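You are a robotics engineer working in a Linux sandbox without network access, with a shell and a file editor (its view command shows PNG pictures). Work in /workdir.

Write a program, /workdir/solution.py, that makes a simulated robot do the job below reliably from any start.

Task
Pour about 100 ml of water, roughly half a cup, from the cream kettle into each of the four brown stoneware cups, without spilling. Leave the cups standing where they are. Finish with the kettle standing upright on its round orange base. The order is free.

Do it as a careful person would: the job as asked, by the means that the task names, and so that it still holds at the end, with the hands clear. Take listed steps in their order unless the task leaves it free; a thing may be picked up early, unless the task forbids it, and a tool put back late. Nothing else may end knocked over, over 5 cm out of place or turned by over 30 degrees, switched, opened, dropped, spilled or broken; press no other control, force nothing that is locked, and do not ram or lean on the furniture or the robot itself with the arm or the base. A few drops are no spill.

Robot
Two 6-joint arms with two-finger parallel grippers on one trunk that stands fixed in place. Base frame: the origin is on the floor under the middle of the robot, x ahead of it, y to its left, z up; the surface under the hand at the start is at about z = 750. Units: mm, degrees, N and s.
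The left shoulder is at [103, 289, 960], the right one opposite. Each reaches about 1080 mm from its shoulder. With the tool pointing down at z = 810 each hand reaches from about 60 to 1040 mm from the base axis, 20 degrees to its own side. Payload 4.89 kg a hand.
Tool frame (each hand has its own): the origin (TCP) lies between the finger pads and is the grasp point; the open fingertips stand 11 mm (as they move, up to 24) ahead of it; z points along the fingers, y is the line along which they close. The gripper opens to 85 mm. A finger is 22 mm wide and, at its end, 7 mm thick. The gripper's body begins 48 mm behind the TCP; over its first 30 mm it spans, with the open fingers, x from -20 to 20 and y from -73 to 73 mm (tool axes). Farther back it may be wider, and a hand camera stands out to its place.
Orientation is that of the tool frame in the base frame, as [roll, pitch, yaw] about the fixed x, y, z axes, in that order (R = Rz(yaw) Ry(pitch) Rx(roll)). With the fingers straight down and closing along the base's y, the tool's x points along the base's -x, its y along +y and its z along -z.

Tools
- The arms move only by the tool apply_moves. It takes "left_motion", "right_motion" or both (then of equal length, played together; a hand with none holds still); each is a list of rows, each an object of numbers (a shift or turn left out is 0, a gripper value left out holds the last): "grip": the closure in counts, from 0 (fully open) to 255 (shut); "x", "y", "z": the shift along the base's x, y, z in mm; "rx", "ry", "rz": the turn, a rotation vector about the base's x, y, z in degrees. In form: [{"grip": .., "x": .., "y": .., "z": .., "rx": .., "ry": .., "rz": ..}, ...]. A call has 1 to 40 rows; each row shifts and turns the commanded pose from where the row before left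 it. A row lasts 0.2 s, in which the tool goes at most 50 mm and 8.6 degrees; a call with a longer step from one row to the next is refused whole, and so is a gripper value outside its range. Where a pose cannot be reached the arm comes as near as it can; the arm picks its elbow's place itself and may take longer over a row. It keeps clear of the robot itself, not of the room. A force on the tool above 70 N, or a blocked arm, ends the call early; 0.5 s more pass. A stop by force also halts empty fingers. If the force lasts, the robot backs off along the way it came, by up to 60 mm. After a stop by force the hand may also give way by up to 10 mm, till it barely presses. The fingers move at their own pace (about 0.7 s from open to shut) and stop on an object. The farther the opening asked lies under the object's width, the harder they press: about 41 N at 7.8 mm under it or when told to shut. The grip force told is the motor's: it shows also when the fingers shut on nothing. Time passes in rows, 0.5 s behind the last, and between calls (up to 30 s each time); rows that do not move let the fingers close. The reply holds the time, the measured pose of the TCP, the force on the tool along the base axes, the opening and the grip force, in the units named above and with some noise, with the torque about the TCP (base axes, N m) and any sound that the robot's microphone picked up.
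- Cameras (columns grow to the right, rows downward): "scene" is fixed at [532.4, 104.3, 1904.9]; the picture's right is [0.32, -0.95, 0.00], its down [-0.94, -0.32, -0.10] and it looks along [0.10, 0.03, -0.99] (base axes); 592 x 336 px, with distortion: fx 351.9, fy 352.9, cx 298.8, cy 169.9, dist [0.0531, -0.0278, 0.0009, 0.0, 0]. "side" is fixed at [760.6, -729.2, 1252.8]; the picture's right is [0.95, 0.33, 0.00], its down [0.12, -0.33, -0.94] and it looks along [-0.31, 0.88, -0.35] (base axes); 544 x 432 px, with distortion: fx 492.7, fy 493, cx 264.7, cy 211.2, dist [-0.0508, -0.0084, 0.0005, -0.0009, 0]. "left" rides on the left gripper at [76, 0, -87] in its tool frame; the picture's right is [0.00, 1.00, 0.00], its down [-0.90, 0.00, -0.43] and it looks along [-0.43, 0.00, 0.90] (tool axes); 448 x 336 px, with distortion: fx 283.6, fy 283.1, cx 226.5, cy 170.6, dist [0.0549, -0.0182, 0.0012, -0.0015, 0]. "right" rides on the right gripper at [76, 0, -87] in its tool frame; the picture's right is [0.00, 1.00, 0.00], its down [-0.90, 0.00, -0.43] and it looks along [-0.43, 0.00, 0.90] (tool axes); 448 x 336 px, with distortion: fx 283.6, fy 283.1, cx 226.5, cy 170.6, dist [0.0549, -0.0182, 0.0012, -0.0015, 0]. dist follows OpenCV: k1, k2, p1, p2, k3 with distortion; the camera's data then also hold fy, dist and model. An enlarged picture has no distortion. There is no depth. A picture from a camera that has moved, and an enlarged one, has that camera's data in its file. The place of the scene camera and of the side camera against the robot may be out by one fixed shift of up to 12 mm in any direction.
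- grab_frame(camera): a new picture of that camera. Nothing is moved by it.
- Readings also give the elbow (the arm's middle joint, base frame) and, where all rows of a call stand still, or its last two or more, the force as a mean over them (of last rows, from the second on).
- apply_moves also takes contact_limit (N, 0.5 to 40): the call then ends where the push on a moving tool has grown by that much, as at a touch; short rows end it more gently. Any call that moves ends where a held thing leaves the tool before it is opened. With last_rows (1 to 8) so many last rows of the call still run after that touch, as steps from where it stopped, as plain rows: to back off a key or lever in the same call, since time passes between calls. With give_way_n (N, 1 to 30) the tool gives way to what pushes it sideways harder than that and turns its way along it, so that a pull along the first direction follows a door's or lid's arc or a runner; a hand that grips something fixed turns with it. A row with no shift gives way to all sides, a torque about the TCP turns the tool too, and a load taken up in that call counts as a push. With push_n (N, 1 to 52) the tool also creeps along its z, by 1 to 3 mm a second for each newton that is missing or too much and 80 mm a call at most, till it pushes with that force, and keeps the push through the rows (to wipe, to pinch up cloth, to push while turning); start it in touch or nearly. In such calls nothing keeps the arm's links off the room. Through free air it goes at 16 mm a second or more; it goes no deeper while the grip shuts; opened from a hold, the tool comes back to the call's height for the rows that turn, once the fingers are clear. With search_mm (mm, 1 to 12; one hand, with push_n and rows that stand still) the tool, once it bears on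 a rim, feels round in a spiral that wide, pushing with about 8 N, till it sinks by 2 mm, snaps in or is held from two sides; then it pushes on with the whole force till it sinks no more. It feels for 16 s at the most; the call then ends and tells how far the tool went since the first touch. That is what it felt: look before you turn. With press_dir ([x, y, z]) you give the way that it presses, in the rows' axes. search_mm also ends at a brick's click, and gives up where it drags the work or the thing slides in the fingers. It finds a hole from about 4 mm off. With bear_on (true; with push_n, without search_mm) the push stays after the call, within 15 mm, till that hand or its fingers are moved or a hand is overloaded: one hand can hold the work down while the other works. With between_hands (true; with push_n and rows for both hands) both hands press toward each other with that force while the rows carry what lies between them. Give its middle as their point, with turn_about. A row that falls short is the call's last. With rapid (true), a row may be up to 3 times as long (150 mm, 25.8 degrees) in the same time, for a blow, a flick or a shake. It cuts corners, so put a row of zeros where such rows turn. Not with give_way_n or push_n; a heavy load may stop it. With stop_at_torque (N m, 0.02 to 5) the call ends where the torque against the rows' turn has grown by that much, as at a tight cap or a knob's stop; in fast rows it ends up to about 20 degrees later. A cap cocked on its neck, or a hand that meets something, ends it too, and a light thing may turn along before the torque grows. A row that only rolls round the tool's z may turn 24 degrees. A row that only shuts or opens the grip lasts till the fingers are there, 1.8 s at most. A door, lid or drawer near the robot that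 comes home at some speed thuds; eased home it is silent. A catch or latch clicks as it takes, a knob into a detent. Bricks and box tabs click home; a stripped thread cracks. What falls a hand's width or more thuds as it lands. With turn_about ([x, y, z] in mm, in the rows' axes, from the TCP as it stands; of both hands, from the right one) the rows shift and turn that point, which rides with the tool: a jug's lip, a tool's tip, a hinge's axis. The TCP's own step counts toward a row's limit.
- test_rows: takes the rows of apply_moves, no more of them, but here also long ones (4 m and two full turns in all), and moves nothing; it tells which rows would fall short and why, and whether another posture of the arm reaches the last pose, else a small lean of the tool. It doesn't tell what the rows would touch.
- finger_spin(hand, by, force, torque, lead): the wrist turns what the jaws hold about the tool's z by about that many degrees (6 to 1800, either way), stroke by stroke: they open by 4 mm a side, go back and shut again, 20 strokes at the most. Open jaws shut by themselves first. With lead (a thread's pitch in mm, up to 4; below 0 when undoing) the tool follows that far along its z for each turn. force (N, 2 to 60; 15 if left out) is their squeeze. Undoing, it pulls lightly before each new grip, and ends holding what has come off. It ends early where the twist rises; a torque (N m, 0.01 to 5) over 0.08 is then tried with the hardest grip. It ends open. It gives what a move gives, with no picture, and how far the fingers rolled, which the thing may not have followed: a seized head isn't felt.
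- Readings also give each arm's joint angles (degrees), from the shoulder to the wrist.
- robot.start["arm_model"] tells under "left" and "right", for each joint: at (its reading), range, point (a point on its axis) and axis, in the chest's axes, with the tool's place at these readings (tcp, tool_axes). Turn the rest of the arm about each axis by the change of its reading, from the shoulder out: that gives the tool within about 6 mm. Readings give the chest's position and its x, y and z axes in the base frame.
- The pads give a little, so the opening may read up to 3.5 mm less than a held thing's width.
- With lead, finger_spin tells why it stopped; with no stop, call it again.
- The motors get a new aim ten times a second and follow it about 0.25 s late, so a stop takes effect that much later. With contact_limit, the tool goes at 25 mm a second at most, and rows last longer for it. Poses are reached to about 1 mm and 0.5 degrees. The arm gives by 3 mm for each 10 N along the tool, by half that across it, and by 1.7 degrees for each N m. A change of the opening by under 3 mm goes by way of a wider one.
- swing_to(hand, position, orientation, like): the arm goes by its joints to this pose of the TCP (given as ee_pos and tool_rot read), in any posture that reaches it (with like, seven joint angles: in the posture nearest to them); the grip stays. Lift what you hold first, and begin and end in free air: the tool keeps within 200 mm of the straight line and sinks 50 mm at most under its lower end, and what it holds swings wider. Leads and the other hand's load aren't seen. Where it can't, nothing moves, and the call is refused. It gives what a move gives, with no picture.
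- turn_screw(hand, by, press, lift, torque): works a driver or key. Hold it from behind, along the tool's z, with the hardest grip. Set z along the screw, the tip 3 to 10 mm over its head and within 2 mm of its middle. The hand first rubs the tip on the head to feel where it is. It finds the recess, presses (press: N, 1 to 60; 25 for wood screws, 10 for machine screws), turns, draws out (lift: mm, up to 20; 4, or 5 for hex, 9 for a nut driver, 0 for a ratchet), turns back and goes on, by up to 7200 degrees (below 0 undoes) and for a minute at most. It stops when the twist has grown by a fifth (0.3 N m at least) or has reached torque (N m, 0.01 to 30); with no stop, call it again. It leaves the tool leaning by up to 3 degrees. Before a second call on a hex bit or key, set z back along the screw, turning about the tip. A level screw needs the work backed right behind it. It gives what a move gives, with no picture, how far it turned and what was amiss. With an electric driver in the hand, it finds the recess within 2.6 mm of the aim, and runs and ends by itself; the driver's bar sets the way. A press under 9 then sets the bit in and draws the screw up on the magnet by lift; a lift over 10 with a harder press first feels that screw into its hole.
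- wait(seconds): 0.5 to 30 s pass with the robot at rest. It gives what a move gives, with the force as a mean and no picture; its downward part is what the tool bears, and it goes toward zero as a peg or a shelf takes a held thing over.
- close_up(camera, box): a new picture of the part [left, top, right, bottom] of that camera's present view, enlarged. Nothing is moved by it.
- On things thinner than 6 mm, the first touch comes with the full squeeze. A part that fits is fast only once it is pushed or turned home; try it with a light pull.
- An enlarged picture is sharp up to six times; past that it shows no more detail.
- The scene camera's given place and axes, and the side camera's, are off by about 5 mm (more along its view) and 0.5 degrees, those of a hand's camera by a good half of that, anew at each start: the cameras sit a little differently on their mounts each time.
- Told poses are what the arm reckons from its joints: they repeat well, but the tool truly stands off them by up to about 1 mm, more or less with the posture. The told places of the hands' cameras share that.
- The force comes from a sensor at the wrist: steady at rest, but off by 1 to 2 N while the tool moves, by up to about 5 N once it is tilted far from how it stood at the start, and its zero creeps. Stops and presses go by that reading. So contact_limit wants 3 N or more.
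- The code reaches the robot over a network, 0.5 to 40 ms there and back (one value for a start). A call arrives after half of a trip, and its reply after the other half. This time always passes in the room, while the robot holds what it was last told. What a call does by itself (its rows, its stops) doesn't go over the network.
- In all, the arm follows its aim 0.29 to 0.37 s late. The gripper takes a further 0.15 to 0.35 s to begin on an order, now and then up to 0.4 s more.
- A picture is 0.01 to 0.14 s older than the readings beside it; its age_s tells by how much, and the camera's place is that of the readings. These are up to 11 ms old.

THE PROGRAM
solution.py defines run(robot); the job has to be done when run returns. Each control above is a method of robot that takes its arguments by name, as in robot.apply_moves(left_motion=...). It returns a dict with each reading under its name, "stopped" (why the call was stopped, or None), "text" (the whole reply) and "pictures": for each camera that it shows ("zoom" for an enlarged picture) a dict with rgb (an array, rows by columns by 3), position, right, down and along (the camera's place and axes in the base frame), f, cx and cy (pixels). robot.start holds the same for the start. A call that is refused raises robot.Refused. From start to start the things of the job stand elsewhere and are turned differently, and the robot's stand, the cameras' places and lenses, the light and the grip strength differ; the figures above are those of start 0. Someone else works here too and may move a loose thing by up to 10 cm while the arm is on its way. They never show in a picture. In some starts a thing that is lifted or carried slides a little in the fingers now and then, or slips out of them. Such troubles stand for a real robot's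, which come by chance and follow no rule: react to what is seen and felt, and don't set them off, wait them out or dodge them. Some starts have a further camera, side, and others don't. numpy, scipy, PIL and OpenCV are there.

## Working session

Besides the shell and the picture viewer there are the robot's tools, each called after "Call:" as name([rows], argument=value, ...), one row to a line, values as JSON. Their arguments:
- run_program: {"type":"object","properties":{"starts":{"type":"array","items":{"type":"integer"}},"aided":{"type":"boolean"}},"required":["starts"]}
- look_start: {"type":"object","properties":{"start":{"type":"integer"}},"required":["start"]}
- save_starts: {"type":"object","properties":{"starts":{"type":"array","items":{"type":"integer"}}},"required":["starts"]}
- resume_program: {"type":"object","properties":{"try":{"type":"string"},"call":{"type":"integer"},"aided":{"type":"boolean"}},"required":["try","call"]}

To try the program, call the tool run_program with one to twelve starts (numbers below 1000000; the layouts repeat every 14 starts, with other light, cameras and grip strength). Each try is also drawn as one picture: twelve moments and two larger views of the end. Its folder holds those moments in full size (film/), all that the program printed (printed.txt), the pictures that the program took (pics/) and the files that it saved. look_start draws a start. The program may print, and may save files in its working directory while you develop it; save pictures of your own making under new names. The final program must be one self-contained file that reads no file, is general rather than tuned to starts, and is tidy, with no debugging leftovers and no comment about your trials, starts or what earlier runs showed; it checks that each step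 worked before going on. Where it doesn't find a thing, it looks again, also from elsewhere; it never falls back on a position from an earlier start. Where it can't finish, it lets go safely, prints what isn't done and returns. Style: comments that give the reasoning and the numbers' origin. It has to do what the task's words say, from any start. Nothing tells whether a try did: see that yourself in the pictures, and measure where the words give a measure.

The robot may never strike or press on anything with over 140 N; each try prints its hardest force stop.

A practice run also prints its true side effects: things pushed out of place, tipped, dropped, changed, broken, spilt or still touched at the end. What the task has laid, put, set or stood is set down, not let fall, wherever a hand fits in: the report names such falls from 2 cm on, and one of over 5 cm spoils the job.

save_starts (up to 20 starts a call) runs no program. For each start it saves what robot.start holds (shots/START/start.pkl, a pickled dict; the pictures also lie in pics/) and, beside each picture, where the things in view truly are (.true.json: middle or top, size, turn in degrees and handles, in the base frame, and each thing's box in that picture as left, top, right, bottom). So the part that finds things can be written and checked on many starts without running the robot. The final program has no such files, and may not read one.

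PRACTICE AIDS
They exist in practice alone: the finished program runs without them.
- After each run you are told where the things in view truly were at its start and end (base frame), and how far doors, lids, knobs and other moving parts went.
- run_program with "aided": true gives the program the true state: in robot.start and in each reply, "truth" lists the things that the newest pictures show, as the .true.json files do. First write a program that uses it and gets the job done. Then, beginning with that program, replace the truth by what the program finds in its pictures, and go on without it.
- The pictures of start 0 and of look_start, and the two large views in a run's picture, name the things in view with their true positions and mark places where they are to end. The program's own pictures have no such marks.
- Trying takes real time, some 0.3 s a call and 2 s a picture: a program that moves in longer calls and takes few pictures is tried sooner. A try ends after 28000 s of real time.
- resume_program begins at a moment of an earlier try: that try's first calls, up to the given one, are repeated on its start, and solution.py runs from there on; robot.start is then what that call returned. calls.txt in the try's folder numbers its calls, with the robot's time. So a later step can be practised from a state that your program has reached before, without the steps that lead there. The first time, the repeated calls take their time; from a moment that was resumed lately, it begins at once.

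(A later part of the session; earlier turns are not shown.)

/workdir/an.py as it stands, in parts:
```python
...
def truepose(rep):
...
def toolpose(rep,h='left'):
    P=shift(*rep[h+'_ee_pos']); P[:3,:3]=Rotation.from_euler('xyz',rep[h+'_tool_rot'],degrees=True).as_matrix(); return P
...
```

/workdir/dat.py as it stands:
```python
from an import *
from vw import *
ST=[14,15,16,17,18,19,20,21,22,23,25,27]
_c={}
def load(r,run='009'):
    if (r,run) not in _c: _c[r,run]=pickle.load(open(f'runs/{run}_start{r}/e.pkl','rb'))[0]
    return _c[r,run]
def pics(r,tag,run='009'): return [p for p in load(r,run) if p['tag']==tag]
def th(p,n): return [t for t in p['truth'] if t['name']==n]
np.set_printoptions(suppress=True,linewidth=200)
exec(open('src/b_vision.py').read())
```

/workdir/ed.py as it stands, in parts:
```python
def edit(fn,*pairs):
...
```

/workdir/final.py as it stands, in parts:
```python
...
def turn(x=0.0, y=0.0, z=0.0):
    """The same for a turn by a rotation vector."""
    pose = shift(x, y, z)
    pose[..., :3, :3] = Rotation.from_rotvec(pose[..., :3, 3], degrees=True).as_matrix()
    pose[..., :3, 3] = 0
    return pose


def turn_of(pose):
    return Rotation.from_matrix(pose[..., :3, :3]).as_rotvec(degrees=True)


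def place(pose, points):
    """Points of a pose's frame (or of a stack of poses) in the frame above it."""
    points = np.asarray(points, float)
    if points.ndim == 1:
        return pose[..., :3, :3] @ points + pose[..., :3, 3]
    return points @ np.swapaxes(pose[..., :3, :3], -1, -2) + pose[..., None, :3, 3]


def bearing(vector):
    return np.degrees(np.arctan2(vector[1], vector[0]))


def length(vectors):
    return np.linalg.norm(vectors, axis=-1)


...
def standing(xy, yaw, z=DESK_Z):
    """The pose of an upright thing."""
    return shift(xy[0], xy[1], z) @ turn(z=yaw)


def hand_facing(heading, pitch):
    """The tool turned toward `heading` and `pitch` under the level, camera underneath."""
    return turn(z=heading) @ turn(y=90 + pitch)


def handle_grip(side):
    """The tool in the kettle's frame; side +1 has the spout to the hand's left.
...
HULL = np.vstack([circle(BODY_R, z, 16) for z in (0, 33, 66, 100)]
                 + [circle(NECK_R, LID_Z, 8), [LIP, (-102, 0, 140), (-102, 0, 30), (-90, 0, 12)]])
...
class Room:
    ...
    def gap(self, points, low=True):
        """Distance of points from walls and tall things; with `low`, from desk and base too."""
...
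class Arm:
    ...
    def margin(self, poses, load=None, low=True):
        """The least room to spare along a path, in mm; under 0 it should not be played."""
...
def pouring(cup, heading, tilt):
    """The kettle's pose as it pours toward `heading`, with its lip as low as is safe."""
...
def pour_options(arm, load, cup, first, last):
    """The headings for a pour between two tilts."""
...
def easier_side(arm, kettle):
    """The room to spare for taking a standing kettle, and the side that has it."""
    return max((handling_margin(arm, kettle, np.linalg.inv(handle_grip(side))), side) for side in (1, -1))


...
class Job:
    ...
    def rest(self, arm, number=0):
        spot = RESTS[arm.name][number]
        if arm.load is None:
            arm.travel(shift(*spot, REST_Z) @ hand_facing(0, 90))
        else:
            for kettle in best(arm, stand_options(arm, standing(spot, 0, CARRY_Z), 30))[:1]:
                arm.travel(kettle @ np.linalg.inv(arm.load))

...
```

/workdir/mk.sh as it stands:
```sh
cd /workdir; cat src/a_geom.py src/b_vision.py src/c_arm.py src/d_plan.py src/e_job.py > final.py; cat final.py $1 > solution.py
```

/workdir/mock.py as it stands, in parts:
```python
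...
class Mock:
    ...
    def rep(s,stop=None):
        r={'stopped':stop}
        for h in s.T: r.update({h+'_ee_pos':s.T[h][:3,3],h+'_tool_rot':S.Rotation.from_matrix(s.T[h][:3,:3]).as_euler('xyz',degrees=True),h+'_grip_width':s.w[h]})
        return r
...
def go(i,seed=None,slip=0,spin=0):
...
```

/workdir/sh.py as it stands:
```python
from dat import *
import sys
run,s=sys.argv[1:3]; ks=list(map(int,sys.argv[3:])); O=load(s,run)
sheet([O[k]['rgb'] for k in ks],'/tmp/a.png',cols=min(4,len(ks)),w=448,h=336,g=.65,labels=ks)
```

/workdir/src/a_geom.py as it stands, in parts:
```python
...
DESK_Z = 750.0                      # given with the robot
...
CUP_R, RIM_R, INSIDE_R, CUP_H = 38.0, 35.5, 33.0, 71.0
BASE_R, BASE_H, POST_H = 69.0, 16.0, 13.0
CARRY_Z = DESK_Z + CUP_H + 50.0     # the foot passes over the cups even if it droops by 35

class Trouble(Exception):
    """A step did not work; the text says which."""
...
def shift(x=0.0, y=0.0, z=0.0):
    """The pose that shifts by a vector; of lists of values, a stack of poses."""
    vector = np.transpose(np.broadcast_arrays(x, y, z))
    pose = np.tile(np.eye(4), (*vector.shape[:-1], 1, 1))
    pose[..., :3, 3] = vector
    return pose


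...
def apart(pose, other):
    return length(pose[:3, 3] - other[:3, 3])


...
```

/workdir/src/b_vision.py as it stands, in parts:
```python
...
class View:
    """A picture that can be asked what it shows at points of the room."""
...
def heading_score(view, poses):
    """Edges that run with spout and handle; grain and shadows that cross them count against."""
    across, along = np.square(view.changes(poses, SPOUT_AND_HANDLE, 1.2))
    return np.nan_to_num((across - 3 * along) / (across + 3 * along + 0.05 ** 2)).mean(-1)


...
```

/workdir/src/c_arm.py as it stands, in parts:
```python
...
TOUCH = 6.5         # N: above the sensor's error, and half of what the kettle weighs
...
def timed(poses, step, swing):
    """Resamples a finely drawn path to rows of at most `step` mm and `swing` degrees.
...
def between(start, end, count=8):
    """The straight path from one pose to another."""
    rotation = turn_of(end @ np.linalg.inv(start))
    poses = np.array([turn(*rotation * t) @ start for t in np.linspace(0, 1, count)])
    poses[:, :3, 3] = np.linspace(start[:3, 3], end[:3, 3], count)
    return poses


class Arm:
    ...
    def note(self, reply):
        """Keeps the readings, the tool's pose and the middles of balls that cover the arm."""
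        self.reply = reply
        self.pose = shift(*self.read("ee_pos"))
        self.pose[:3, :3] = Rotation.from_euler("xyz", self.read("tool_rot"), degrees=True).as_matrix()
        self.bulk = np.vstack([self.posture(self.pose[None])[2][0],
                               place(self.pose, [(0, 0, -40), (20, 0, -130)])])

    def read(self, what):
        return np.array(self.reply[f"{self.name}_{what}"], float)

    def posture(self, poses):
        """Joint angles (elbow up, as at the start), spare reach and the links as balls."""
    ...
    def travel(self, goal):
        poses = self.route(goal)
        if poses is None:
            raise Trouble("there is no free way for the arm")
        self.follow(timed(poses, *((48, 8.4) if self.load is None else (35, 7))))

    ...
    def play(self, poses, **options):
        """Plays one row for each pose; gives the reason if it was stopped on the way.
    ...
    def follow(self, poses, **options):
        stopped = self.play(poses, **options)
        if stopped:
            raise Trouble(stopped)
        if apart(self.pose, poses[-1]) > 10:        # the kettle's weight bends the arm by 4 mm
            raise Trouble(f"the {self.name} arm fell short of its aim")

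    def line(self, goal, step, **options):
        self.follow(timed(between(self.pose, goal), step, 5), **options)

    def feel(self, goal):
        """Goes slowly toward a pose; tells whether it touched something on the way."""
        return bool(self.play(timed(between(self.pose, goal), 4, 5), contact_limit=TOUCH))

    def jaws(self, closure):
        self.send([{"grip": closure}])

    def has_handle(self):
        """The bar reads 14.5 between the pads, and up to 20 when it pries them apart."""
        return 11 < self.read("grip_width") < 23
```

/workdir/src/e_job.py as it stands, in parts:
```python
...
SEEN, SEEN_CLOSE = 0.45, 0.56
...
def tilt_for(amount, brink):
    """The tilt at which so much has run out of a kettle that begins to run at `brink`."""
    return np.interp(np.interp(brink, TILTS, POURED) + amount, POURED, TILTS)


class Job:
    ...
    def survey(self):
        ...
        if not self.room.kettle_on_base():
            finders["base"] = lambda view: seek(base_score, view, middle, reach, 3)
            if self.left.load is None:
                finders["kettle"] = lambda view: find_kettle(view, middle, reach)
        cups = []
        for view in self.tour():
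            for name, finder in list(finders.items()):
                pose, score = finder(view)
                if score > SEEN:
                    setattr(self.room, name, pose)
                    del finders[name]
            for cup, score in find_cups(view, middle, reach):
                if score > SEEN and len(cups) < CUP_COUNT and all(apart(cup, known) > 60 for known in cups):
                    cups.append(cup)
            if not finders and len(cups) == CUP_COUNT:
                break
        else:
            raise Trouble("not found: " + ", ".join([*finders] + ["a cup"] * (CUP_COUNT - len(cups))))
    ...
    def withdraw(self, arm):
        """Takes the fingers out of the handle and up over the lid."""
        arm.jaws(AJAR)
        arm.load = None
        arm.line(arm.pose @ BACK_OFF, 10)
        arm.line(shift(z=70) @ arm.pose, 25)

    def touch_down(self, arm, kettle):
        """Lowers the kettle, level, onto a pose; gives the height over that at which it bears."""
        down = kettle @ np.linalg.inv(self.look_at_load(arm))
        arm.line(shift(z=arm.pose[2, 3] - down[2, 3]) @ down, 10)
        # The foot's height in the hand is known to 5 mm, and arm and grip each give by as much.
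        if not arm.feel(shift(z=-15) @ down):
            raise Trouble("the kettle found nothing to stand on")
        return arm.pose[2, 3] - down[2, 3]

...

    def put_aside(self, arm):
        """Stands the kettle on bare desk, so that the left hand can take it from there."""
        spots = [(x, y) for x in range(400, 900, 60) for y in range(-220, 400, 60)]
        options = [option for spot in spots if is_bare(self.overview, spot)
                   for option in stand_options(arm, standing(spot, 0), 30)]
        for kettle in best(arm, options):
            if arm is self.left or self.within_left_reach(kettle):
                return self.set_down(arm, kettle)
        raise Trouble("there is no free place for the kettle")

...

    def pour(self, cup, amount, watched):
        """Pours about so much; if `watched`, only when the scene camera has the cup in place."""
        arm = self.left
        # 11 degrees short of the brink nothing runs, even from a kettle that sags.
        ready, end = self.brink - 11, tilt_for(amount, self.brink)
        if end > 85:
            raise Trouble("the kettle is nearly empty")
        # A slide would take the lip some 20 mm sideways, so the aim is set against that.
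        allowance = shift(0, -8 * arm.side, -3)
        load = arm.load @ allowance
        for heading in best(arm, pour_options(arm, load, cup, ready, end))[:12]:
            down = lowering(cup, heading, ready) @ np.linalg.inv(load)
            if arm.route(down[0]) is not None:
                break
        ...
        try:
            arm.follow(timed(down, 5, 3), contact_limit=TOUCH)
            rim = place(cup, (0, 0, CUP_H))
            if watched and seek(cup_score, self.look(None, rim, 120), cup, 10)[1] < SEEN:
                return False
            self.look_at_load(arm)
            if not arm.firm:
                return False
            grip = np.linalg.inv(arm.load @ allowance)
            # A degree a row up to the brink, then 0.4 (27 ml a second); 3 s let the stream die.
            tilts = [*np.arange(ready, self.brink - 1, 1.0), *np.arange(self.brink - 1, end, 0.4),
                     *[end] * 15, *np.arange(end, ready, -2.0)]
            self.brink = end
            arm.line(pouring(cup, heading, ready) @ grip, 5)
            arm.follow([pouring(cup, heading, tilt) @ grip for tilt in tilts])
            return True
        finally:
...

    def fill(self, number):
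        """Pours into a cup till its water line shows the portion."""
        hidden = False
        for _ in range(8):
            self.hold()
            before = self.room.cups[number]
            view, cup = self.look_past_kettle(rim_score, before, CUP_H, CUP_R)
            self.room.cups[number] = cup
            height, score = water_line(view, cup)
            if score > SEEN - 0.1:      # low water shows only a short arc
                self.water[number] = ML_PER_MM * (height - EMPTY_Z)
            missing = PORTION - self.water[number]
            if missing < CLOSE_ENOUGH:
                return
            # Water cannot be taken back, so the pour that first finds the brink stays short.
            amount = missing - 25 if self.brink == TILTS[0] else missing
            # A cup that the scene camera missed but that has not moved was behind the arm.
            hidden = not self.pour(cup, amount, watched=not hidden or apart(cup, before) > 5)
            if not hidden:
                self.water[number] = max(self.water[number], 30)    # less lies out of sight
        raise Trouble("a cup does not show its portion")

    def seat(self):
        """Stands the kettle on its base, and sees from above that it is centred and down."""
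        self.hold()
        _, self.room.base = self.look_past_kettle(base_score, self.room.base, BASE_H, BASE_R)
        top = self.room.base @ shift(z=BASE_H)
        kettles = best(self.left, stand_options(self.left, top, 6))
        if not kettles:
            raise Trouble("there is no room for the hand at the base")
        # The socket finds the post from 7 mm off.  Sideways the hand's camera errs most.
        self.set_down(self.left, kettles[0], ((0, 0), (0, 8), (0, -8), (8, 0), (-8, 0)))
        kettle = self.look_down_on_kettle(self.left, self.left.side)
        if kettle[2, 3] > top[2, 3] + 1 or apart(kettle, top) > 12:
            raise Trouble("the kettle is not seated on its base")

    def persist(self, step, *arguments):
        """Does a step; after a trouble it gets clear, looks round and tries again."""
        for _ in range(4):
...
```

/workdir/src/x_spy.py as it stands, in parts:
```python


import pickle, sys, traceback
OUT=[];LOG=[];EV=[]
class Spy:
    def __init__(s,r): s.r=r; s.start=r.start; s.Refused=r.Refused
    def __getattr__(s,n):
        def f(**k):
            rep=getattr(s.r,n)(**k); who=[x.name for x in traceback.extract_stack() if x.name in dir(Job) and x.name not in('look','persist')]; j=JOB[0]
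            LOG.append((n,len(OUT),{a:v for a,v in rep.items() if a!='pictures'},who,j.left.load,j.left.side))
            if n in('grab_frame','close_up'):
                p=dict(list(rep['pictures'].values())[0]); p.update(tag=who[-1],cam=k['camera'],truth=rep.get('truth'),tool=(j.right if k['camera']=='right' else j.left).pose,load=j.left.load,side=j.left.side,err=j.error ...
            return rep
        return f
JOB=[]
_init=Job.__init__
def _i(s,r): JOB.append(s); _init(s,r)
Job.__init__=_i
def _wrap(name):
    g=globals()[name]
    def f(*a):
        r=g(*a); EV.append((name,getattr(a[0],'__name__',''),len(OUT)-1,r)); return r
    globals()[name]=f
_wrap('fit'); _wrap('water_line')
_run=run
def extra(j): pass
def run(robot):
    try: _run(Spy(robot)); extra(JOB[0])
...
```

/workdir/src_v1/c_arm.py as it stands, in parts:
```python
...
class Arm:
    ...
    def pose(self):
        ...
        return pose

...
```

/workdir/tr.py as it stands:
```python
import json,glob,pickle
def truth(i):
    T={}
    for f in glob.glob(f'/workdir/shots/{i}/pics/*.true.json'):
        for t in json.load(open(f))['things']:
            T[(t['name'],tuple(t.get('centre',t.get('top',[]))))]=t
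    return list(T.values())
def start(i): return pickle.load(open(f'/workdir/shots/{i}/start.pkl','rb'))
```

```bash
cd /workdir && cat > q2.py <<'E'
import pickle,sys; from final import *
from an import truepose,toolpose
np.set_printoptions(precision=1,suppress=True,linewidth=200)
run,s,a,b=sys.argv[1:5]
OUT,LOG,EV=pickle.load(open(f'runs/{run}_start{s}/e.pkl','rb'))
for i,(n,k,rep,who,load_,side) in enumerate(LOG):
    if int(a)<=i<=int(b) and who:
        if n=='apply_moves' and side:
            K=truepose(rep)[0]; T=np.linalg.inv(toolpose(rep)@np.linalg.inv(handle_grip(side)))@K
            print(i,who[-1][:10],'%.0f'%rep['time_s'],'F',rep['left_wrist_force'][2],'w',rep['left_grip_width'],rep['left_grip_force'],'foot',K[:3,3],'tilt',np.degrees(K[2,:2]),'inhand',place(T,(-94,0,106))-(-94,0,106),turn_of(T),'STOP'*bool(rep['stopped']))
        elif who[-1]=='look_at_load': print('      est',*[e[3][2] for e in EV if e[2]==k])
E
python3 q2.py 015 29 20 66; python3 q2.py 015 34 184 210
```

```text
22 take 34 F -14.0 w 18.5 21.1 foot [ 499.7 -131.6  859.2] tilt [-8.2  5.9] inhand [ 2.3 -0.1 -0.6] [5.2 8.2 6.7] 
      est [ 1.5 -2.   4.8  8.5]
24 look_past_ 38 F -13.4 w 21.4 20.6 foot [731.3 145.  851.8] tilt [-13.1  11.6] inhand [ 2.3 -3.2 -4.3] [10.9 14.6  9.3] 
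26 pour 41 F -14.2 w 19.1 20.9 foot [940.2 -31.1 892.6] tilt [-33.6   7.3] inhand [ 2.5 -5.7 -6.3] [9.9 9.8 5.9] 
27 pour 46 F -13.4 w 18.5 21.0 foot [944.6 -34.6 807.8] tilt [-36.3   5.8] inhand [ 2.9 -5.2 -6. ] [9.6 8.9 5.4] 
      est [2.5 1.8 9.5 9.2]
30 pour 48 F -13.8 w 18.5 20.5 foot [945.5 -30.4 810.1] tilt [-36.1   3.3] inhand [ 2.4 -5.2 -6.4] [9.9 8.5 5.5] 
31 pour 57 F -12.8 w 14.9 20.8 foot [951.4 -27.1 825.6] tilt [-42.5   0.2] inhand [ 2.5 -4.7 -6.4] [9.7 1.5 0.7] 
32 pour 59 F -12.6 w 14.9 20.7 foot [946.2 -15.5 813.3] tilt [-32.3   0.1] inhand [ 2.6 -4.7 -7.3] [9.7 1.2 0.5] 
33 pour 61 F -13.4 w 14.9 21.2 foot [941.   -8.5 894.8] tilt [-26.6   4. ] inhand [ 2.  -4.6 -7.1] [9.6 1.7 0.4] 
      est [1.5 0.5 8.5 1.9]
35 look_past_ 65 F -12.3 w 18.5 20.6 foot [727.3 193.6 856.7] tilt [-7.9 11.8] inhand [ 1.9 -4.5 -6.9] [12.   8.3  4.7] 
37 pour 68 F -12.8 w 18.2 20.9 foot [890.5 -37.3 901.3] tilt [-36.    5.3] inhand [ 2.4 -4.3 -6.6] [11.9  7.9  4.6] 
38 pour 74 F -13.0 w 16.8 20.7 foot [894.3 -38.7 816.4] tilt [-37.9   3.9] inhand [ 2.7 -4.4 -6.8] [11.8  6.   3.8] 
      est [ 1.8 -0.2 10.5  6.5]
41 pour 76 F -12.7 w 16.8 21.3 foot [897.6 -37.5 814.4] tilt [-37.7   2.4] inhand [ 2.6 -4.2 -6.8] [11.6  5.5  3.3] 
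42 pour 84 F -12.4 w 14.9 20.8 foot [900.3 -26.4 815.6] tilt [-34.5   0.6] inhand [ 2.2 -4.  -7.3] [11.6  1.2  0.7] 
43 pour 87 F -12.6 w 14.9 20.8 foot [896.  -22.3 903.2] tilt [-30.9   2.8] inhand [ 2.1 -4.  -7.5] [11.7  1.3  0.6] 
      est [ 1.   1.  10.   1.9]
45 look_past_ 90 F -12.5 w 18.2 20.2 foot [722.6 195.5 857.1] tilt [-7.3 13.3] inhand [ 1.5 -4.  -7.4] [13.6  7.7  4.4] 
      est [ 0.8 -0.2 11.5  7.4]
48 look_past_ 93 F -12.2 w 18.5 20.7 foot [639.3 389.8 857.1] tilt [-7.9 13.7] inhand [ 1.7 -4.  -6.9] [13.6  8.9  4.8] 
50 pour 97 F -13.3 w 17.5 21.0 foot [847.7 198.3 904.2] tilt [-36.8   4.2] inhand [ 2.1 -3.7 -6.8] [13.6  7.4  4.5] 
51 pour 102 F -12.6 w 16.5 20.8 foot [850.  200.3 818.5] tilt [-38.3   2.9] inhand [ 2.4 -3.4 -7. ] [13.7  4.9  3.2] 
      est [ 1.   0.  12.   4.7]
54 pour 103 F -12.4 w 16.5 21.0 foot [849.3 202.1 817.5] tilt [-37.8   2.8] inhand [ 2.3 -3.7 -7. ] [13.8  4.8  3.3] 
55 pour 112 F -12.3 w 14.9 20.8 foot [853.7 198.  831. ] tilt [-47.    1.2] inhand [ 2.  -3.5 -7. ] [13.8  1.1  1. ] 
56 pour 115 F -11.2 w 14.9 20.6 foot [849.7 207.3 819.8] tilt [-36.6   1.7] inhand [ 2.  -3.2 -7.1] [13.8  1.2  0.8] 
57 pour 118 F -11.9 w 14.9 20.9 foot [847.6 215.1 902.7] tilt [-31.8   3. ] inhand [  2.2  -4.5 -10. ] [15.3  1.   0.9] 
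      est [ 2.   3.5 13.8  1.9]
59 set_down 122 F -12.2 w 18.8 21.4 foot [624.8   0.1 857.6] tilt [-9.9  5. ] inhand [ 1.5 -5.  -9.9] [17.9  9.2  6.1] 
      est [ 0.8  2.  15.5  9. ]
61 touch_down 124 F -11.5 w 20.1 21.0 foot [635.6  16.6 869.2] tilt [-2.3  3.4] inhand [ 1.4 -5.  -9.5] [19.  11.6  7.5] 
62 touch_down 131 F -11.7 w 20.1 20.8 foot [636.1  17.5 753.9] tilt [-1.9  3.4] inhand [ 1.5 -4.8 -9.6] [18.8 11.5  7.3] STOP
63 set_down 133 F -12.3 w 20.1 20.9 foot [635.6  16.7 775. ] tilt [-2.5  3.5] inhand [ 1.5 -4.8 -9.5] [18.8 11.8  7.6] 
      est [ 1.5 -0.2 15.  12.5]
65 touch_down 135 F -11.5 w 20.5 20.4 foot [640.6  21.9 780.3] tilt [0.5 4.1] inhand [ 1.5 -4.9 -9.6] [19.  12.3  7.8] 
66 touch_down 138 F -11.7 w 20.1 20.4 foot [641.7  23.9 753.9] tilt [1.4 3.5] inhand [ 1.5 -5.  -9.2] [18.6 11.9  7.5] STOP
185 set_down 408 F -8.7 w 14.8 42.0 foot [859.7 500.  870.6] tilt [-1.1  0.6] inhand [-0.1  4.7 -4.8] [-4.8  0.8 -0.2] 
      est [2.8 8.2 6.5 2. ]
187 touch_down 409 F -8.1 w 14.8 41.8 foot [865.1 500.8 874.1] tilt [0.8 1.9] inhand [-0.1  4.6 -4.5] [-4.7  1.  -0. ] 
188 touch_down 415 F -4.2 w 14.8 41.5 foot [866.  497.6 776.2] tilt [1.6 0. ] inhand [-0.1  5.9 -6.4] [-7.   0.9  0.1] STOP
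189 set_down 417 F -8.2 w 14.8 41.3 foot [863.8 498.3 798.6] tilt [ 0.9 -0.1] inhand [-0.2  5.9 -6.3] [-6.8  1.   0.2] 
      est [3.  9.  8.2 2.2]
191 touch_down 419 F -8.1 w 14.8 42.3 foot [867.1 505.5 797.6] tilt [ 1. -1.] inhand [ 0.3  7.5 -8. ] [-9.1  1.3  0. ] 
192 touch_down 422 F -5.4 w 14.8 42.1 foot [866.5 504.9 774.6] tilt [ 0.9 -1. ] inhand [ 0.3  7.7 -8.4] [-9.2  1.3  0.2] STOP
193 set_down 423 F -7.6 w 14.8 42.0 foot [866.9 504.6 797.6] tilt [ 0.9 -1. ] inhand [ 0.4  7.5 -8.4] [-9.3  1.3  0.3] 
      est [ 3.   6.8 10.   2. ]
195 touch_down 425 F -8.0 w 14.8 41.8 foot [863.6 496.5 797.7] tilt [1.  0.7] inhand [ 0.2  7.3 -7.9] [-9.2  1.2  0.2] 
196 touch_down 428 F -4.6 w 14.8 41.9 foot [864.8 497.1 776. ] tilt [1.4 1.3] inhand [ 0.   7.6 -8.2] [-9.1  1.2  0.2] STOP
197 set_down 430 F -8.4 w 14.8 42.1 foot [863.6 497.1 798.3] tilt [0.9 1.1] inhand [ 0.1  7.6 -8.3] [-9.2  1.1  0.2] 
      est [3.  6.8 9.5 2.2]
199 touch_down 432 F -9.1 w 14.8 42.2 foot [873.8 500.4 798.1] tilt [0.9 0.5] inhand [ 0.2  7.4 -8.2] [-9.2  1.2  0.2] 
200 touch_down 434 F -4.7 w 14.8 41.8 foot [875.  500.5 779.6] tilt [1.4 0.4] inhand [ 0.3  7.5 -8.2] [-9.1  1.2  0.3] STOP
201 set_down 436 F -8.3 w 14.8 42.4 foot [873.4 500.  797.7] tilt [1.  0.1] inhand [ 0.2  7.9 -8. ] [-9.2  1.2  0.1] 
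      est [ 2.8 11.2 10.5  2. ]
203 touch_down 438 F -8.4 w 14.8 41.5 foot [856.2 501.9 797.4] tilt [0.6 1.2] inhand [ 0.1  7.7 -8.4] [-9.2  1.1  0.1] 
204 touch_down 441 F -5.7 w 14.8 41.8 foot [857.9 502.3 767.8] tilt [1.3 1.6] inhand [ 0.2  7.6 -8.3] [-9.2  1.3  0.1] STOP
205 withdraw 442 F 0.5 w 31.1 0.0 foot [858.1 503.9 766. ] tilt [-0.  -0.1] inhand [ 1.6 11.5 -9.3] [-10.7   2.1   1.2] 
206 withdraw 445 F 0.4 w 31.1 0.0 foot [858.1 503.9 766. ] tilt [-0.  -0.1] inhand [  2.1  53.8 -44. ] [-10.7   2.    1.2] 
207 withdraw 446 F 0.5 w 31.1 0.1 foot [858.1 503.9 766. ] tilt [-0.  -0.1] inhand [  -0.3   40.7 -113.2] [-10.7   2.    1.1] 
208 look_down_ 449 F 1.2 w 31.1 0.0 foot [858.1 503.9 766. ] tilt [-0.  -0.1] inhand [ -84.3  117.5 -144.5] [20.   0.3 -0.5] 
```

```bash
cd /workdir && cat > h9.py <<'E'
import pickle,glob,sys; from final import *
R=[]
for f in sorted(sum([glob.glob(f'runs/{r}_start*/e.pkl') for r in sys.argv[1:]],[])):
    OUT,LOG,EV=pickle.load(open(f,'rb')); who={l[1]:l[3] for l in LOG if l[0]=='grab_frame'}; n=0
    for e in EV:
        p=OUT[e[2]]
        if e[1]=='heading_score' and p['tag']=='look_down_on_kettle' and n<7:
            n+=1; v=View(p,p['tool'][:3,:3]@p['err']); s=heading_score(v,e[3][0]@turn(z=np.arange(360)))
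            R.append((round(float(s[0]-s[8:-8].max()),2),round(float(s[0]),2),int(8+s[8:-8].argmax()),f[5:-6],e[2],who[e[2]][-2]))
R.sort(); print(len(R)); print(*R[:10],sep='\n')
E
python3 h9.py 011 015; python3 sh.py 015 34 11 72
```

```text
75
(0.08, 0.38, 347, '011_start28', 47, 'seat')
(0.12, 0.4, 180, '015_start29', 53, 'seat')
(0.22, 0.31, 148, '011_start29', 54, 'seat')
(0.22, 0.43, 268, '015_start34', 11, 'take')
(0.32, 0.47, 267, '011_start34', 11, 'take')
(0.35, 0.44, 286, '011_start31', 7, 'take')
(0.36, 0.56, 284, '011_start35', 10, 'take')
(0.36, 0.59, 285, '015_start35', 10, 'take')
(0.37, 0.52, 180, '011_start29', 38, 'take')
(0.39, 0.56, 300, '015_start38', 60, 'take')
```

View /tmp/a.png

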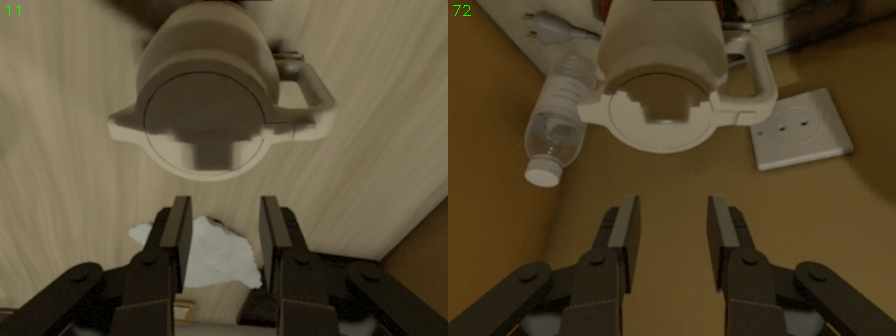

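```bash
cd /workdir && cat > e4.py <<'E'
from ed import edit
edit('src/a_geom.py',
("CARRY_Z = DESK_Z + CUP_H + 50.0     # the foot passes over the cups even if it droops by 35","CARRY_Z = DESK_Z + CUP_H + 65.0     # the foot passes over the cups even if it droops by 50"))
edit('src/c_arm.py',
('''        self.bulk = np.vstack([self.posture(self.pose[None])[2][0],
''','''        self.bulk = np.vstack([self.foot + (25, 0, 60), self.posture(self.pose[None])[2][0],
'''),
(('    def feel(','    def jaws'),'''    def feel(self, goal, force=TOUCH):
        """Goes slowly toward a pose; tells whether it touched something on the way."""
        return bool(self.play(timed(between(self.pose, goal), 4, 5), contact_limit=force))

'''),
(('    def has_handle',None),'''    def has_handle(self):
        """The bar reads 14.5 between the pads; when it pries them apart, its weight tells."""
        return 11 < self.read("grip_width") < (28 if self.read("wrist_force")[2] < -5 else 21)


'''))
edit('src/e_job.py',
(('        # The foot\'s height in the hand','    def put_aside'),'''        # The foot's height in the hand is known to 5 mm, and arm and grip each give by 4.
        # 10 N is enough to level the kettle, and to make its socket slip over the post.
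        touched = arm.feel(shift(z=-14) @ down, 10)
        height = arm.pose[2, 3] - down[2, 3]
        if not touched or height > 30:
            raise Trouble("the kettle does not come down where it should")
        return height

    def set_down(self, arm, kettle, misses=((0, 0),)):
        """Stands the kettle at a pose; while it bears too high, it tries beside that."""
        arm.travel(shift(z=CARRY_Z - kettle[2, 3]) @ kettle @ np.linalg.inv(arm.load))
        heights = {}
        for miss in misses:
            heights[miss] = self.touch_down(arm, kettle @ shift(*miss))
            if heights[miss] < 5:
                break
            arm.line(shift(z=18) @ arm.pose, 8)
        else:
            self.touch_down(arm, kettle @ shift(*min(heights, key=heights.get)))
        self.room.kettle = kettle
        self.withdraw(arm)

'''),
(('    def pour(','        if end > 85'),'''    def pour(self, number, amount, watched):
        """Pours about so much; if `watched`, only when the scene camera has the cup in place."""
        arm, cup = self.left, self.room.cups[number]
        # 13 degrees short of the brink nothing runs, even from a kettle that sags.
        ready, end = self.brink - 13, tilt_for(amount, self.brink)
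'''),
(('            grip = np.linalg.inv(arm.load @ allowance)','    def fill'),'''            self.water[number] = max(self.water[number], 30)    # less lies out of sight
            self.tip(lambda tilt: pouring(cup, heading, tilt) @ np.linalg.inv(arm.load @ allowance),
                     ready, end)
            return True
        finally:
            arm.line(down[0], 20)

    def tip(self, tool_at, ready, end):
        """Tilts by a degree a row up to the brink, then by 0.4 (30 ml a second), and back."""
        arm = self.left
        tilts = [*np.arange(ready, self.brink - 1, 1.0), *np.arange(self.brink - 1, end, 0.4)]
        arm.line(tool_at(ready), 5)
        try:
            arm.follow([tool_at(tilt) for tilt in tilts + [end] * 13])      # 3 s let the stream die
        finally:
            self.brink = max(self.brink, np.degrees(np.arcsin(-(arm.pose @ arm.load)[2, 0])))
            arm.follow(timed(between(arm.pose, tool_at(ready)), 20, 2.5))

'''),
('''            if score > SEEN - 0.1:      # low water shows only a short arc
''','''            if score > SEEN:
'''),
('''self.pour(cup, amount, watched=not hidden or apart(cup, before) > 5)
            if not hidden:
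                self.water[number] = max(self.water[number], 30)    # less lies out of sight
''','''self.pour(number, amount, watched=not hidden or apart(cup, before) > 5)
'''),
('''from 7 mm off.  Sideways the hand's camera errs most.
        self.set_down(self.left, kettles[0], ((0, 0), (0, 8), (0, -8), (8, 0), (-8, 0)))''',
'''from 5 mm off.  Sideways the hand's camera errs most.
        misses = (0, 0), (0, 6), (0, -6), (-6, 0), (6, 0), (0, 11), (0, -11)
        self.set_down(self.left, kettles[0], misses)'''))
E
python3 e4.py && sh mk.sh src/x_spy.py && python3 mock.py && cat > m2.py <<'E'
import mock,sys
for seed in range(int(sys.argv[1]),int(sys.argv[2])):
    r=mock.go(seed%14,seed,0.003*(seed%2),180)
    if not r.endswith('spill 0 []'): print(r,flush=True)
E
(python3 m2.py 0 70 & python3 m2.py 70 140; wait)
```

```text
Traceback (most recent call last):
  File "/workdir/mock.py", line 60, in <module>
    for i in range(14): print(go(i,slip=0.004*(i%2)),flush=True)
                              ~~^^^^^^^^^^^^^^^^^^^^
  File "/workdir/mock.py", line 56, in go
    with contextlib.redirect_stdout(o): S.run(m)
                                        ~~~~~^^^
  File "/workdir/final.py", line 1097, in run
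    waiting = [number for number in waiting if not job.persist(job.fill, number)]
                                                   ~~~~~~~~~~~^^^^^^^^^^^^^^^^^^
  File "/workdir/final.py", line 1074, in persist
    step(*arguments)
    ~~~~^^^^^^^^^^^^
  File "/workdir/final.py", line 1036, in fill
    self.hold()
    ~~~~~~~~~^^
  File "/workdir/final.py", line 967, in hold
    self.take(arm, side)
    ~~~~~~~~~^^^^^^^^^^^
  File "/workdir/final.py", line 895, in take
    if not arm.has_handle():
           ~~~~~~~~~~~~~~^^
  File "/workdir/final.py", line 590, in has_handle
    return 11 < self.read("grip_width") < (28 if self.read("wrist_force")[2] < -5 else 21)
                                                 ~~~~~~~~~^^^^^^^^^^^^^^^
  File "/workdir/final.py", line 460, in read
    return np.array(self.reply[f"{self.name}_{what}"], float)
                    ~~~~~~~~~~^^^^^^^^^^^^^^^^^^^^^^^
KeyError: 'left_wrist_force'
python3.13: can't open file '/workdir/m2.py': [Errno 2] No such file or directory
python3.13: can't open file '/workdir/m2.py': [Errno 2] No such file or directory
```

```bash
cd /workdir && sed -i "s/h+'_grip_width':s.w\[h\]}/h+'_grip_width':s.w[h],h+'_wrist_force':[0,0,-10.*(s.held==h)]}/" mock.py && python3 mock.py; cat > m2.py <<'E'
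import mock,sys
for seed in range(int(sys.argv[1]),int(sys.argv[2])):
    r=mock.go(seed%14,seed,0.003*(seed%2),180)
    if not r.endswith('spill 0 []'): print(r,flush=True)
E
export OMP_NUM_THREADS=1; (python3 m2.py 0 100 & python3 m2.py 100 200; wait)
```

```text
0 None K [ 550. -191.] 10 sim 186 pics 44 cpu 2 l [101. 102.  96.  93.] spill 0 []
1 None K [ 516. -106.] -77 sim 186 pics 42 cpu 2 l [ 93. 102. 101.  96.] spill 0 []
2 None K [ 644. -113.] 1 sim 190 pics 45 cpu 2 l [102. 101.  93.  96.] spill 0 []
3 None K [574.  16.] -23 sim 349 pics 65 cpu 4 lllll [101. 102.  93.  96.] spill 0 []
4 None K [488. -44.] 33 sim 185 pics 43 cpu 2 l [101. 102.  96.  93.] spill 0 []
5 None K [719. -98.] 44 sim 185 pics 42 cpu 2 l [101. 102.  96.  93.] spill 0 []
6 None K [641. -28.] 13 sim 189 pics 44 cpu 2 l [102. 101.  93.  96.] spill 0 []
7 None K [573. -74.] 170 sim 187 pics 44 cpu 2 l [102.  93. 101.  96.] spill 0 []
8 None K [692. -96.] 147 sim 186 pics 43 cpu 2 l [101. 102.  96.  93.] spill 0 []
9 None K [ 738. -140.] 156 sim 233 pics 49 cpu 3 ll [101. 102.  96.  93.] spill 0 []
10 None K [ 875. -169.] 32 sim 187 pics 43 cpu 2 l [102. 101.  93.  96.] spill 0 []
11 None K [ 533. -218.] -2 sim 187 pics 39 cpu 2 l [101. 102.  96.  93.] spill 0 []
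12 None K [ 877. -117.] 146 sim 228 pics 46 cpu 2 rl [102. 101.  93.  96.] spill 0 []
13 None K [771. -16.] -177 sim 255 pics 52 cpu 2 lll [102. 101.  96.  93.] spill 0 []
6 104 K [713. -59.] 98 sim 253 pics 118 cpu 3 l [  0. 102. 101.  93.] spill 0 ['Trouble: there is no room to pour into a cup']
10 10 K [ 840. -187.] 5 sim 144 pics 254 cpu 1  [0 0 0 0] spill 0 ['Not done: the kettle is not on its base.', "Trouble: no hand has room at the kettle's handle"]
12 110 K [ 941. -102.] -9 sim 145 pics 254 cpu 1  [0 0 0 0] spill 0 ['Not done: the kettle is not on its base.', "Trouble: no hand has room at the kettle's handle"]
6 118 K [734.  -6.] 24 sim 253 pics 118 cpu 3 l [  0. 102. 101.  93.] spill 0 ['Trouble: there is no room to pour into a cup']
12 124 K [ 937. -177.] 30 sim 98 pics 254 cpu 1  [0 0 0 0] spill 0 ['Not done: the kettle is not on its base.', "Trouble: no hand has room at the kettle's handle"]
6 34 K [732. -25.] 7 sim 254 pics 118 cpu 2 l [  0. 102. 101.  93.] spill 0 ['Trouble: there is no room to pour into a cup']
1 155 K [466. -34.] 179 sim 256 pics 104 cpu 3 ll [101. 102.   0.  93.] spill 0 ['Trouble: there is no room to pour into a cup']
12 68 K [ 791. -139.] 13 sim 245 pics 109 cpu 2 l [  0. 102. 101.  93.] spill 0 ['Trouble: there is no room to pour into a cup']
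2 170 K [ 714. -181.] -150 sim 239 pics 127 cpu 2 l [  0. 102. 101.  93.] spill 0 ['Trouble: there is no room to pour into a cup']
```

```bash
cd /workdir && cat > b3.py <<'E'
import mock,numpy as np
from final import *
for seed in (104,118,34,155,68,170):
    m=mock.Mock(seed%14,seed,0,180); j=Job(m); j.room.cups=m.cups; j.room.base=m.base; j.room.corner=m.corner; j.room.kettle=m.K
    j.rest(j.right); j.rest(j.left); s0=easier_side(j.left,m.K)[1]; j.room.kettle=None; print(seed,'side',s0,'wall',m.corner[:2,3])
    for c in m.cups:
        print('  ',c[:2,3].round(),[(s,t,round(max(o[0] for o in pour_options(j.left,np.linalg.inv(handle_grip(s)),c,t-13,t+7)))) for s in (1,-1) for t in (41.5,60)])
E
python3 b3.py; cat > b4.py <<'E'
import mock,numpy as np,sys
from final import *
rng=np.random.default_rng(1)
for i in range(int(sys.argv[1]),14,2):
    m=mock.Mock(i); j=Job(m); j.room.cups=m.cups; j.room.base=m.base; j.room.corner=m.corner; j.room.kettle=m.K
    j.rest(j.right); j.rest(j.left); s0=easier_side(j.left,m.K)[1]; j.room.kettle=None; cups=sorted(m.cups,key=lambda c:-length(c[:3,3]-j.left.foot)); out=[]
    mg=lambda s,c,n:max(o[0] for o in pour_options(j.left,np.linalg.inv(handle_grip(s))@shift(0,-8*s,-3),c,28.5+6.5*n,48+6.5*n))
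    j.room.cups=cups; base=[(round(mg(s0,c,n)),round(mg(-s0,c,n))) for n,c in enumerate(cups)]
    for n,c in enumerate(cups):
        k=b=bb=0
        while k<15:
            a=rng.uniform(0,7); q=shift(*rng.uniform(40,100)*np.array([np.cos(a),np.sin(a)]))@c; j.room.cups=[x for x in cups if x is not c]
            if j.room.gap(place(q,(0,0,200))*[1,1,0]+[0,0,800],False)<48 or apart(q,m.base)<115: continue
            j.room.cups.append(q); k+=1
            if mg(s0,q,n)<=0: b+=1; bb+=mg(-s0,q,n)<=0
        out.append((b,int(bb)))
    print(i,s0,base,out,flush=True)
E
export OMP_NUM_THREADS=1; python3 b4.py 0 & python3 b4.py 1; wait
```

```text
104 side -1 wall [1047.  597.]
   [975. 401.] [(1, 41.5, 6), (1, 60, -1), (-1, 41.5, -1), (-1, 60, -1)]
   [778. 203.] [(1, 41.5, 78), (1, 60, 64), (-1, 41.5, 70), (-1, 60, 52)]
   [631. 218.] [(1, 41.5, 47), (1, 60, 50), (-1, 41.5, 92), (-1, 60, 78)]
   [520. 144.] [(1, 41.5, 107), (1, 60, 96), (-1, 41.5, 110), (-1, 60, 105)]
118 side -1 wall [1047.  597.]
   [957. 404.] [(1, 41.5, 9), (1, 60, -1), (-1, 41.5, -1), (-1, 60, -1)]
   [850. 162.] [(1, 41.5, 99), (1, 60, 74), (-1, 41.5, 78), (-1, 60, 59)]
   [631. 218.] [(1, 41.5, 62), (1, 60, 59), (-1, 41.5, 92), (-1, 60, 78)]
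   [520. 144.] [(1, 41.5, 107), (1, 60, 96), (-1, 41.5, 110), (-1, 60, 105)]
34 side -1 wall [1047.  597.]
   [963. 437.] [(1, 41.5, -1), (1, 60, -1), (-1, 41.5, -1), (-1, 60, -1)]
   [850. 162.] [(1, 41.5, 99), (1, 60, 74), (-1, 41.5, 89), (-1, 60, 60)]
   [631. 218.] [(1, 41.5, 62), (1, 60, 59), (-1, 41.5, 92), (-1, 60, 78)]
   [520. 144.] [(1, 41.5, 107), (1, 60, 96), (-1, 41.5, 110), (-1, 60, 105)]
155 side 1 wall [1047.  597.]
   [655. 176.] [(1, 41.5, 85), (1, 60, 60), (-1, 41.5, 65), (-1, 60, 61)]
   [879. 202.] [(1, 41.5, 91), (1, 60, 68), (-1, 41.5, 13), (-1, 60, -1)]
   [811. 355.] [(1, 41.5, 5), (1, 60, 8), (-1, 41.5, 100), (-1, 60, 75)]
   [525. 175.] [(1, 41.5, 85), (1, 60, 85), (-1, 41.5, 108), (-1, 60, 102)]
68 side -1 wall [1047.  647.]
   [977.  69.] [(1, 41.5, 66), (1, 60, 57), (-1, 41.5, -1), (-1, 60, -1)]
   [899. 173.] [(1, 41.5, 56), (1, 60, 54), (-1, 41.5, 81), (-1, 60, 64)]
   [727. 211.] [(1, 41.5, 97), (1, 60, 96), (-1, 41.5, 112), (-1, 60, 99)]
   [499.  88.] [(1, 41.5, 134), (1, 60, 149), (-1, 41.5, 124), (-1, 60, 118)]
170 side 1 wall [997. 597.]
   [951.  37.] [(1, 41.5, -1), (1, 60, -1), (-1, 41.5, 28), (-1, 60, 7)]
   [883.  -8.] [(1, 41.5, 65), (1, 60, 56), (-1, 41.5, 41), (-1, 60, 21)]
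   [700. 192.] [(1, 41.5, 55), (1, 60, 53), (-1, 41.5, 97), (-1, 60, 96)]
   [625.  78.] [(1, 41.5, 113), (1, 60, 108), (-1, 41.5, 101), (-1, 60, 83)]
0 -1 [(73, 49), (15, 70), (108, 113), (128, 56)] [(0, 0), (0, 0), (0, 0), (0, 0)]
1 1 [(85, 24), (26, 105), (85, 42), (106, 122)] [(0, 0), (4, 0), (0, 0), (0, 0)]
2 -1 [(29, 7), (24, 79), (99, 46), (78, 108)] [(0, 0), (0, 0), (0, 0), (0, 0)]
3 -1 [(56, 92), (71, 56), (71, 74), (128, 108)] [(0, 0), (0, 0), (0, 0), (0, 0)]
4 -1 [(41, 24), (79, 70), (47, 82), (88, 76)] [(0, 0), (0, 0), (0, 0), (0, 0)]
5 -1 [(44, 68), (81, 55), (47, 66), (118, 105)] [(0, 0), (0, 0), (0, 0), (0, 0)]
6 -1 [(53, 17), (72, 91), (93, 59), (104, 94)] [(2, 1), (0, 0), (0, 0), (0, 0)]
7 -1 [(62, 86), (92, 84), (80, 43), (121, 99)] [(0, 0), (0, 0), (0, 0), (0, 0)]
9 1 [(106, 60), (57, 77), (87, 80), (88, 82)] [(0, 0), (0, 0), (0, 0), (0, 0)]
8 -1 [(44, 67), (79, 76), (112, 126), (141, 91)] [(0, 0), (0, 0), (0, 0), (0, 0)]
11 -1 [(99, 134), (79, 66), (72, 93), (99, 95)] [(0, 0), (0, 0), (0, 0), (0, 0)]
10 -1 [(28, 92), (76, 51), (96, 95), (107, 94)] [(0, 0), (0, 0), (0, 0), (0, 0)]
13 1 [(40, 21), (102, 94), (120, 107), (129, 100)] [(0, 0), (0, 0), (0, 0), (0, 0)]
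12 -1 [(42, 36), (49, 91), (101, 54), (118, 149)] [(0, 0), (0, 0), (0, 0), (0, 0)]
```

```bash
cd /workdir && cat > b5.py <<'E'
import mock,numpy as np
from final import *
rng=np.random.default_rng(0); N=0
for i in (4,6,10,12,13):
    m=mock.Mock(i); j=Job(m); j.room.cups=m.cups; j.room.base=m.base; j.room.corner=m.corner; j.room.kettle=m.K
    j.rest(j.right); j.rest(j.left); j.room.kettle=None; n=0
    while n<250:
        K=standing((rng.uniform(480,920),rng.uniform(-220,20)),rng.uniform(0,360))
        if j.room.gap(place(K,HULL),False).min()<15: continue
        n+=1; g=max(easier_side(j.left,K)[0],easier_side(j.right,K)[0])
        if g<-4:
            o=[]
            for pitch in (60,70,80):
                P=shift(-84,0,128)@hand_facing(180,pitch)
                o.append(max((round(min(a.margin(K@turn(z=np.linspace(0,t,9))@P),max(easier_side(b,K@turn(z=t))[0] for b in (j.left,j.right)))),a.name[0],t) for a in (j.left,j.right) for t in (-70,70)))
            print(i,K[:2,3].round(),round(bearing(-K[:,0])),round(g),o)
E
python3 b5.py
```

```text
4 [ 862. -144.] 3 -46 [(23, 'r', 70), (16, 'r', 70), (-7, 'r', 70)]
4 [859.  -6.] 4 -23 [(26, 'r', 70), (7, 'r', 70), (-30, 'r', -70)]
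4 [ 856. -188.] 6 -53 [(29, 'r', 70), (23, 'r', 70), (0, 'r', 70)]
6 [879. -39.] -2 -21 [(33, 'r', 70), (3, 'r', 70), (-34, 'r', -70)]
6 [ 850. -151.] 8 -19 [(78, 'r', 70), (71, 'r', 70), (31, 'r', 70)]
6 [918. -63.] -14 -21 [(6, 'r', 70), (-23, 'r', -70), (-56, 'r', -70)]
10 [899.  16.] 37 -12 [(-19, 'r', -70), (-25, 'l', -70), (-44, 'l', 70)]
10 [ 872. -166.] -4 -36 [(13, 'r', 70), (7, 'r', 70), (-17, 'r', 70)]
10 [859.   1.] -6 -21 [(26, 'l', -70), (4, 'r', -70), (-31, 'r', -70)]
10 [ 872. -138.] 23 -10 [(16, 'r', 70), (12, 'r', 70), (-9, 'r', 70)]
10 [ 906. -114.] -46 -8 [(-27, 'r', -70), (-15, 'r', -70), (-23, 'r', -70)]
12 [ 888. -122.] 13 -36 [(47, 'r', 70), (26, 'r', 70), (-16, 'r', 70)]
12 [ 919. -138.] 6 -77 [(16, 'r', 70), (2, 'r', 70), (-37, 'r', -70)]
12 [ 888. -203.] 30 -16 [(52, 'r', 70), (49, 'r', 70), (11, 'r', 70)]
12 [ 917. -199.] 10 -95 [(18, 'r', 70), (13, 'r', 70), (-19, 'r', 70)]
13 [ 851. -129.] 4 -34 [(34, 'r', 70), (27, 'r', 70), (4, 'r', 70)]
13 [912. -60.] 50 -8 [(-24, 'r', 70), (-19, 'r', 70), (-55, 'r', 70)]
13 [857. -87.] 13 -11 [(28, 'r', 70), (23, 'r', 70), (0, 'r', 70)]
13 [862.   2.] 13 -15 [(23, 'l', -70), (3, 'l', 70), (-29, 'l', 70)]
13 [ 884. -194.] 29 -16 [(5, 'r', 70), (2, 'r', 70), (-18, 'r', 70)]
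13 [897. -47.] 35 -13 [(-4, 'r', 70), (-16, 'r', 70), (-50, 'r', 70)]
13 [902. -81.] 40 -11 [(-6, 'r', 70), (-12, 'r', 70), (-40, 'r', 70)]
13 [ 879. -187.] -17 -28 [(6, 'r', -70), (2, 'r', -70), (-21, 'r', -70)]
13 [ 873. -133.] 10 -37 [(12, 'r', 70), (6, 'r', 70), (-16, 'r', 70)]
```

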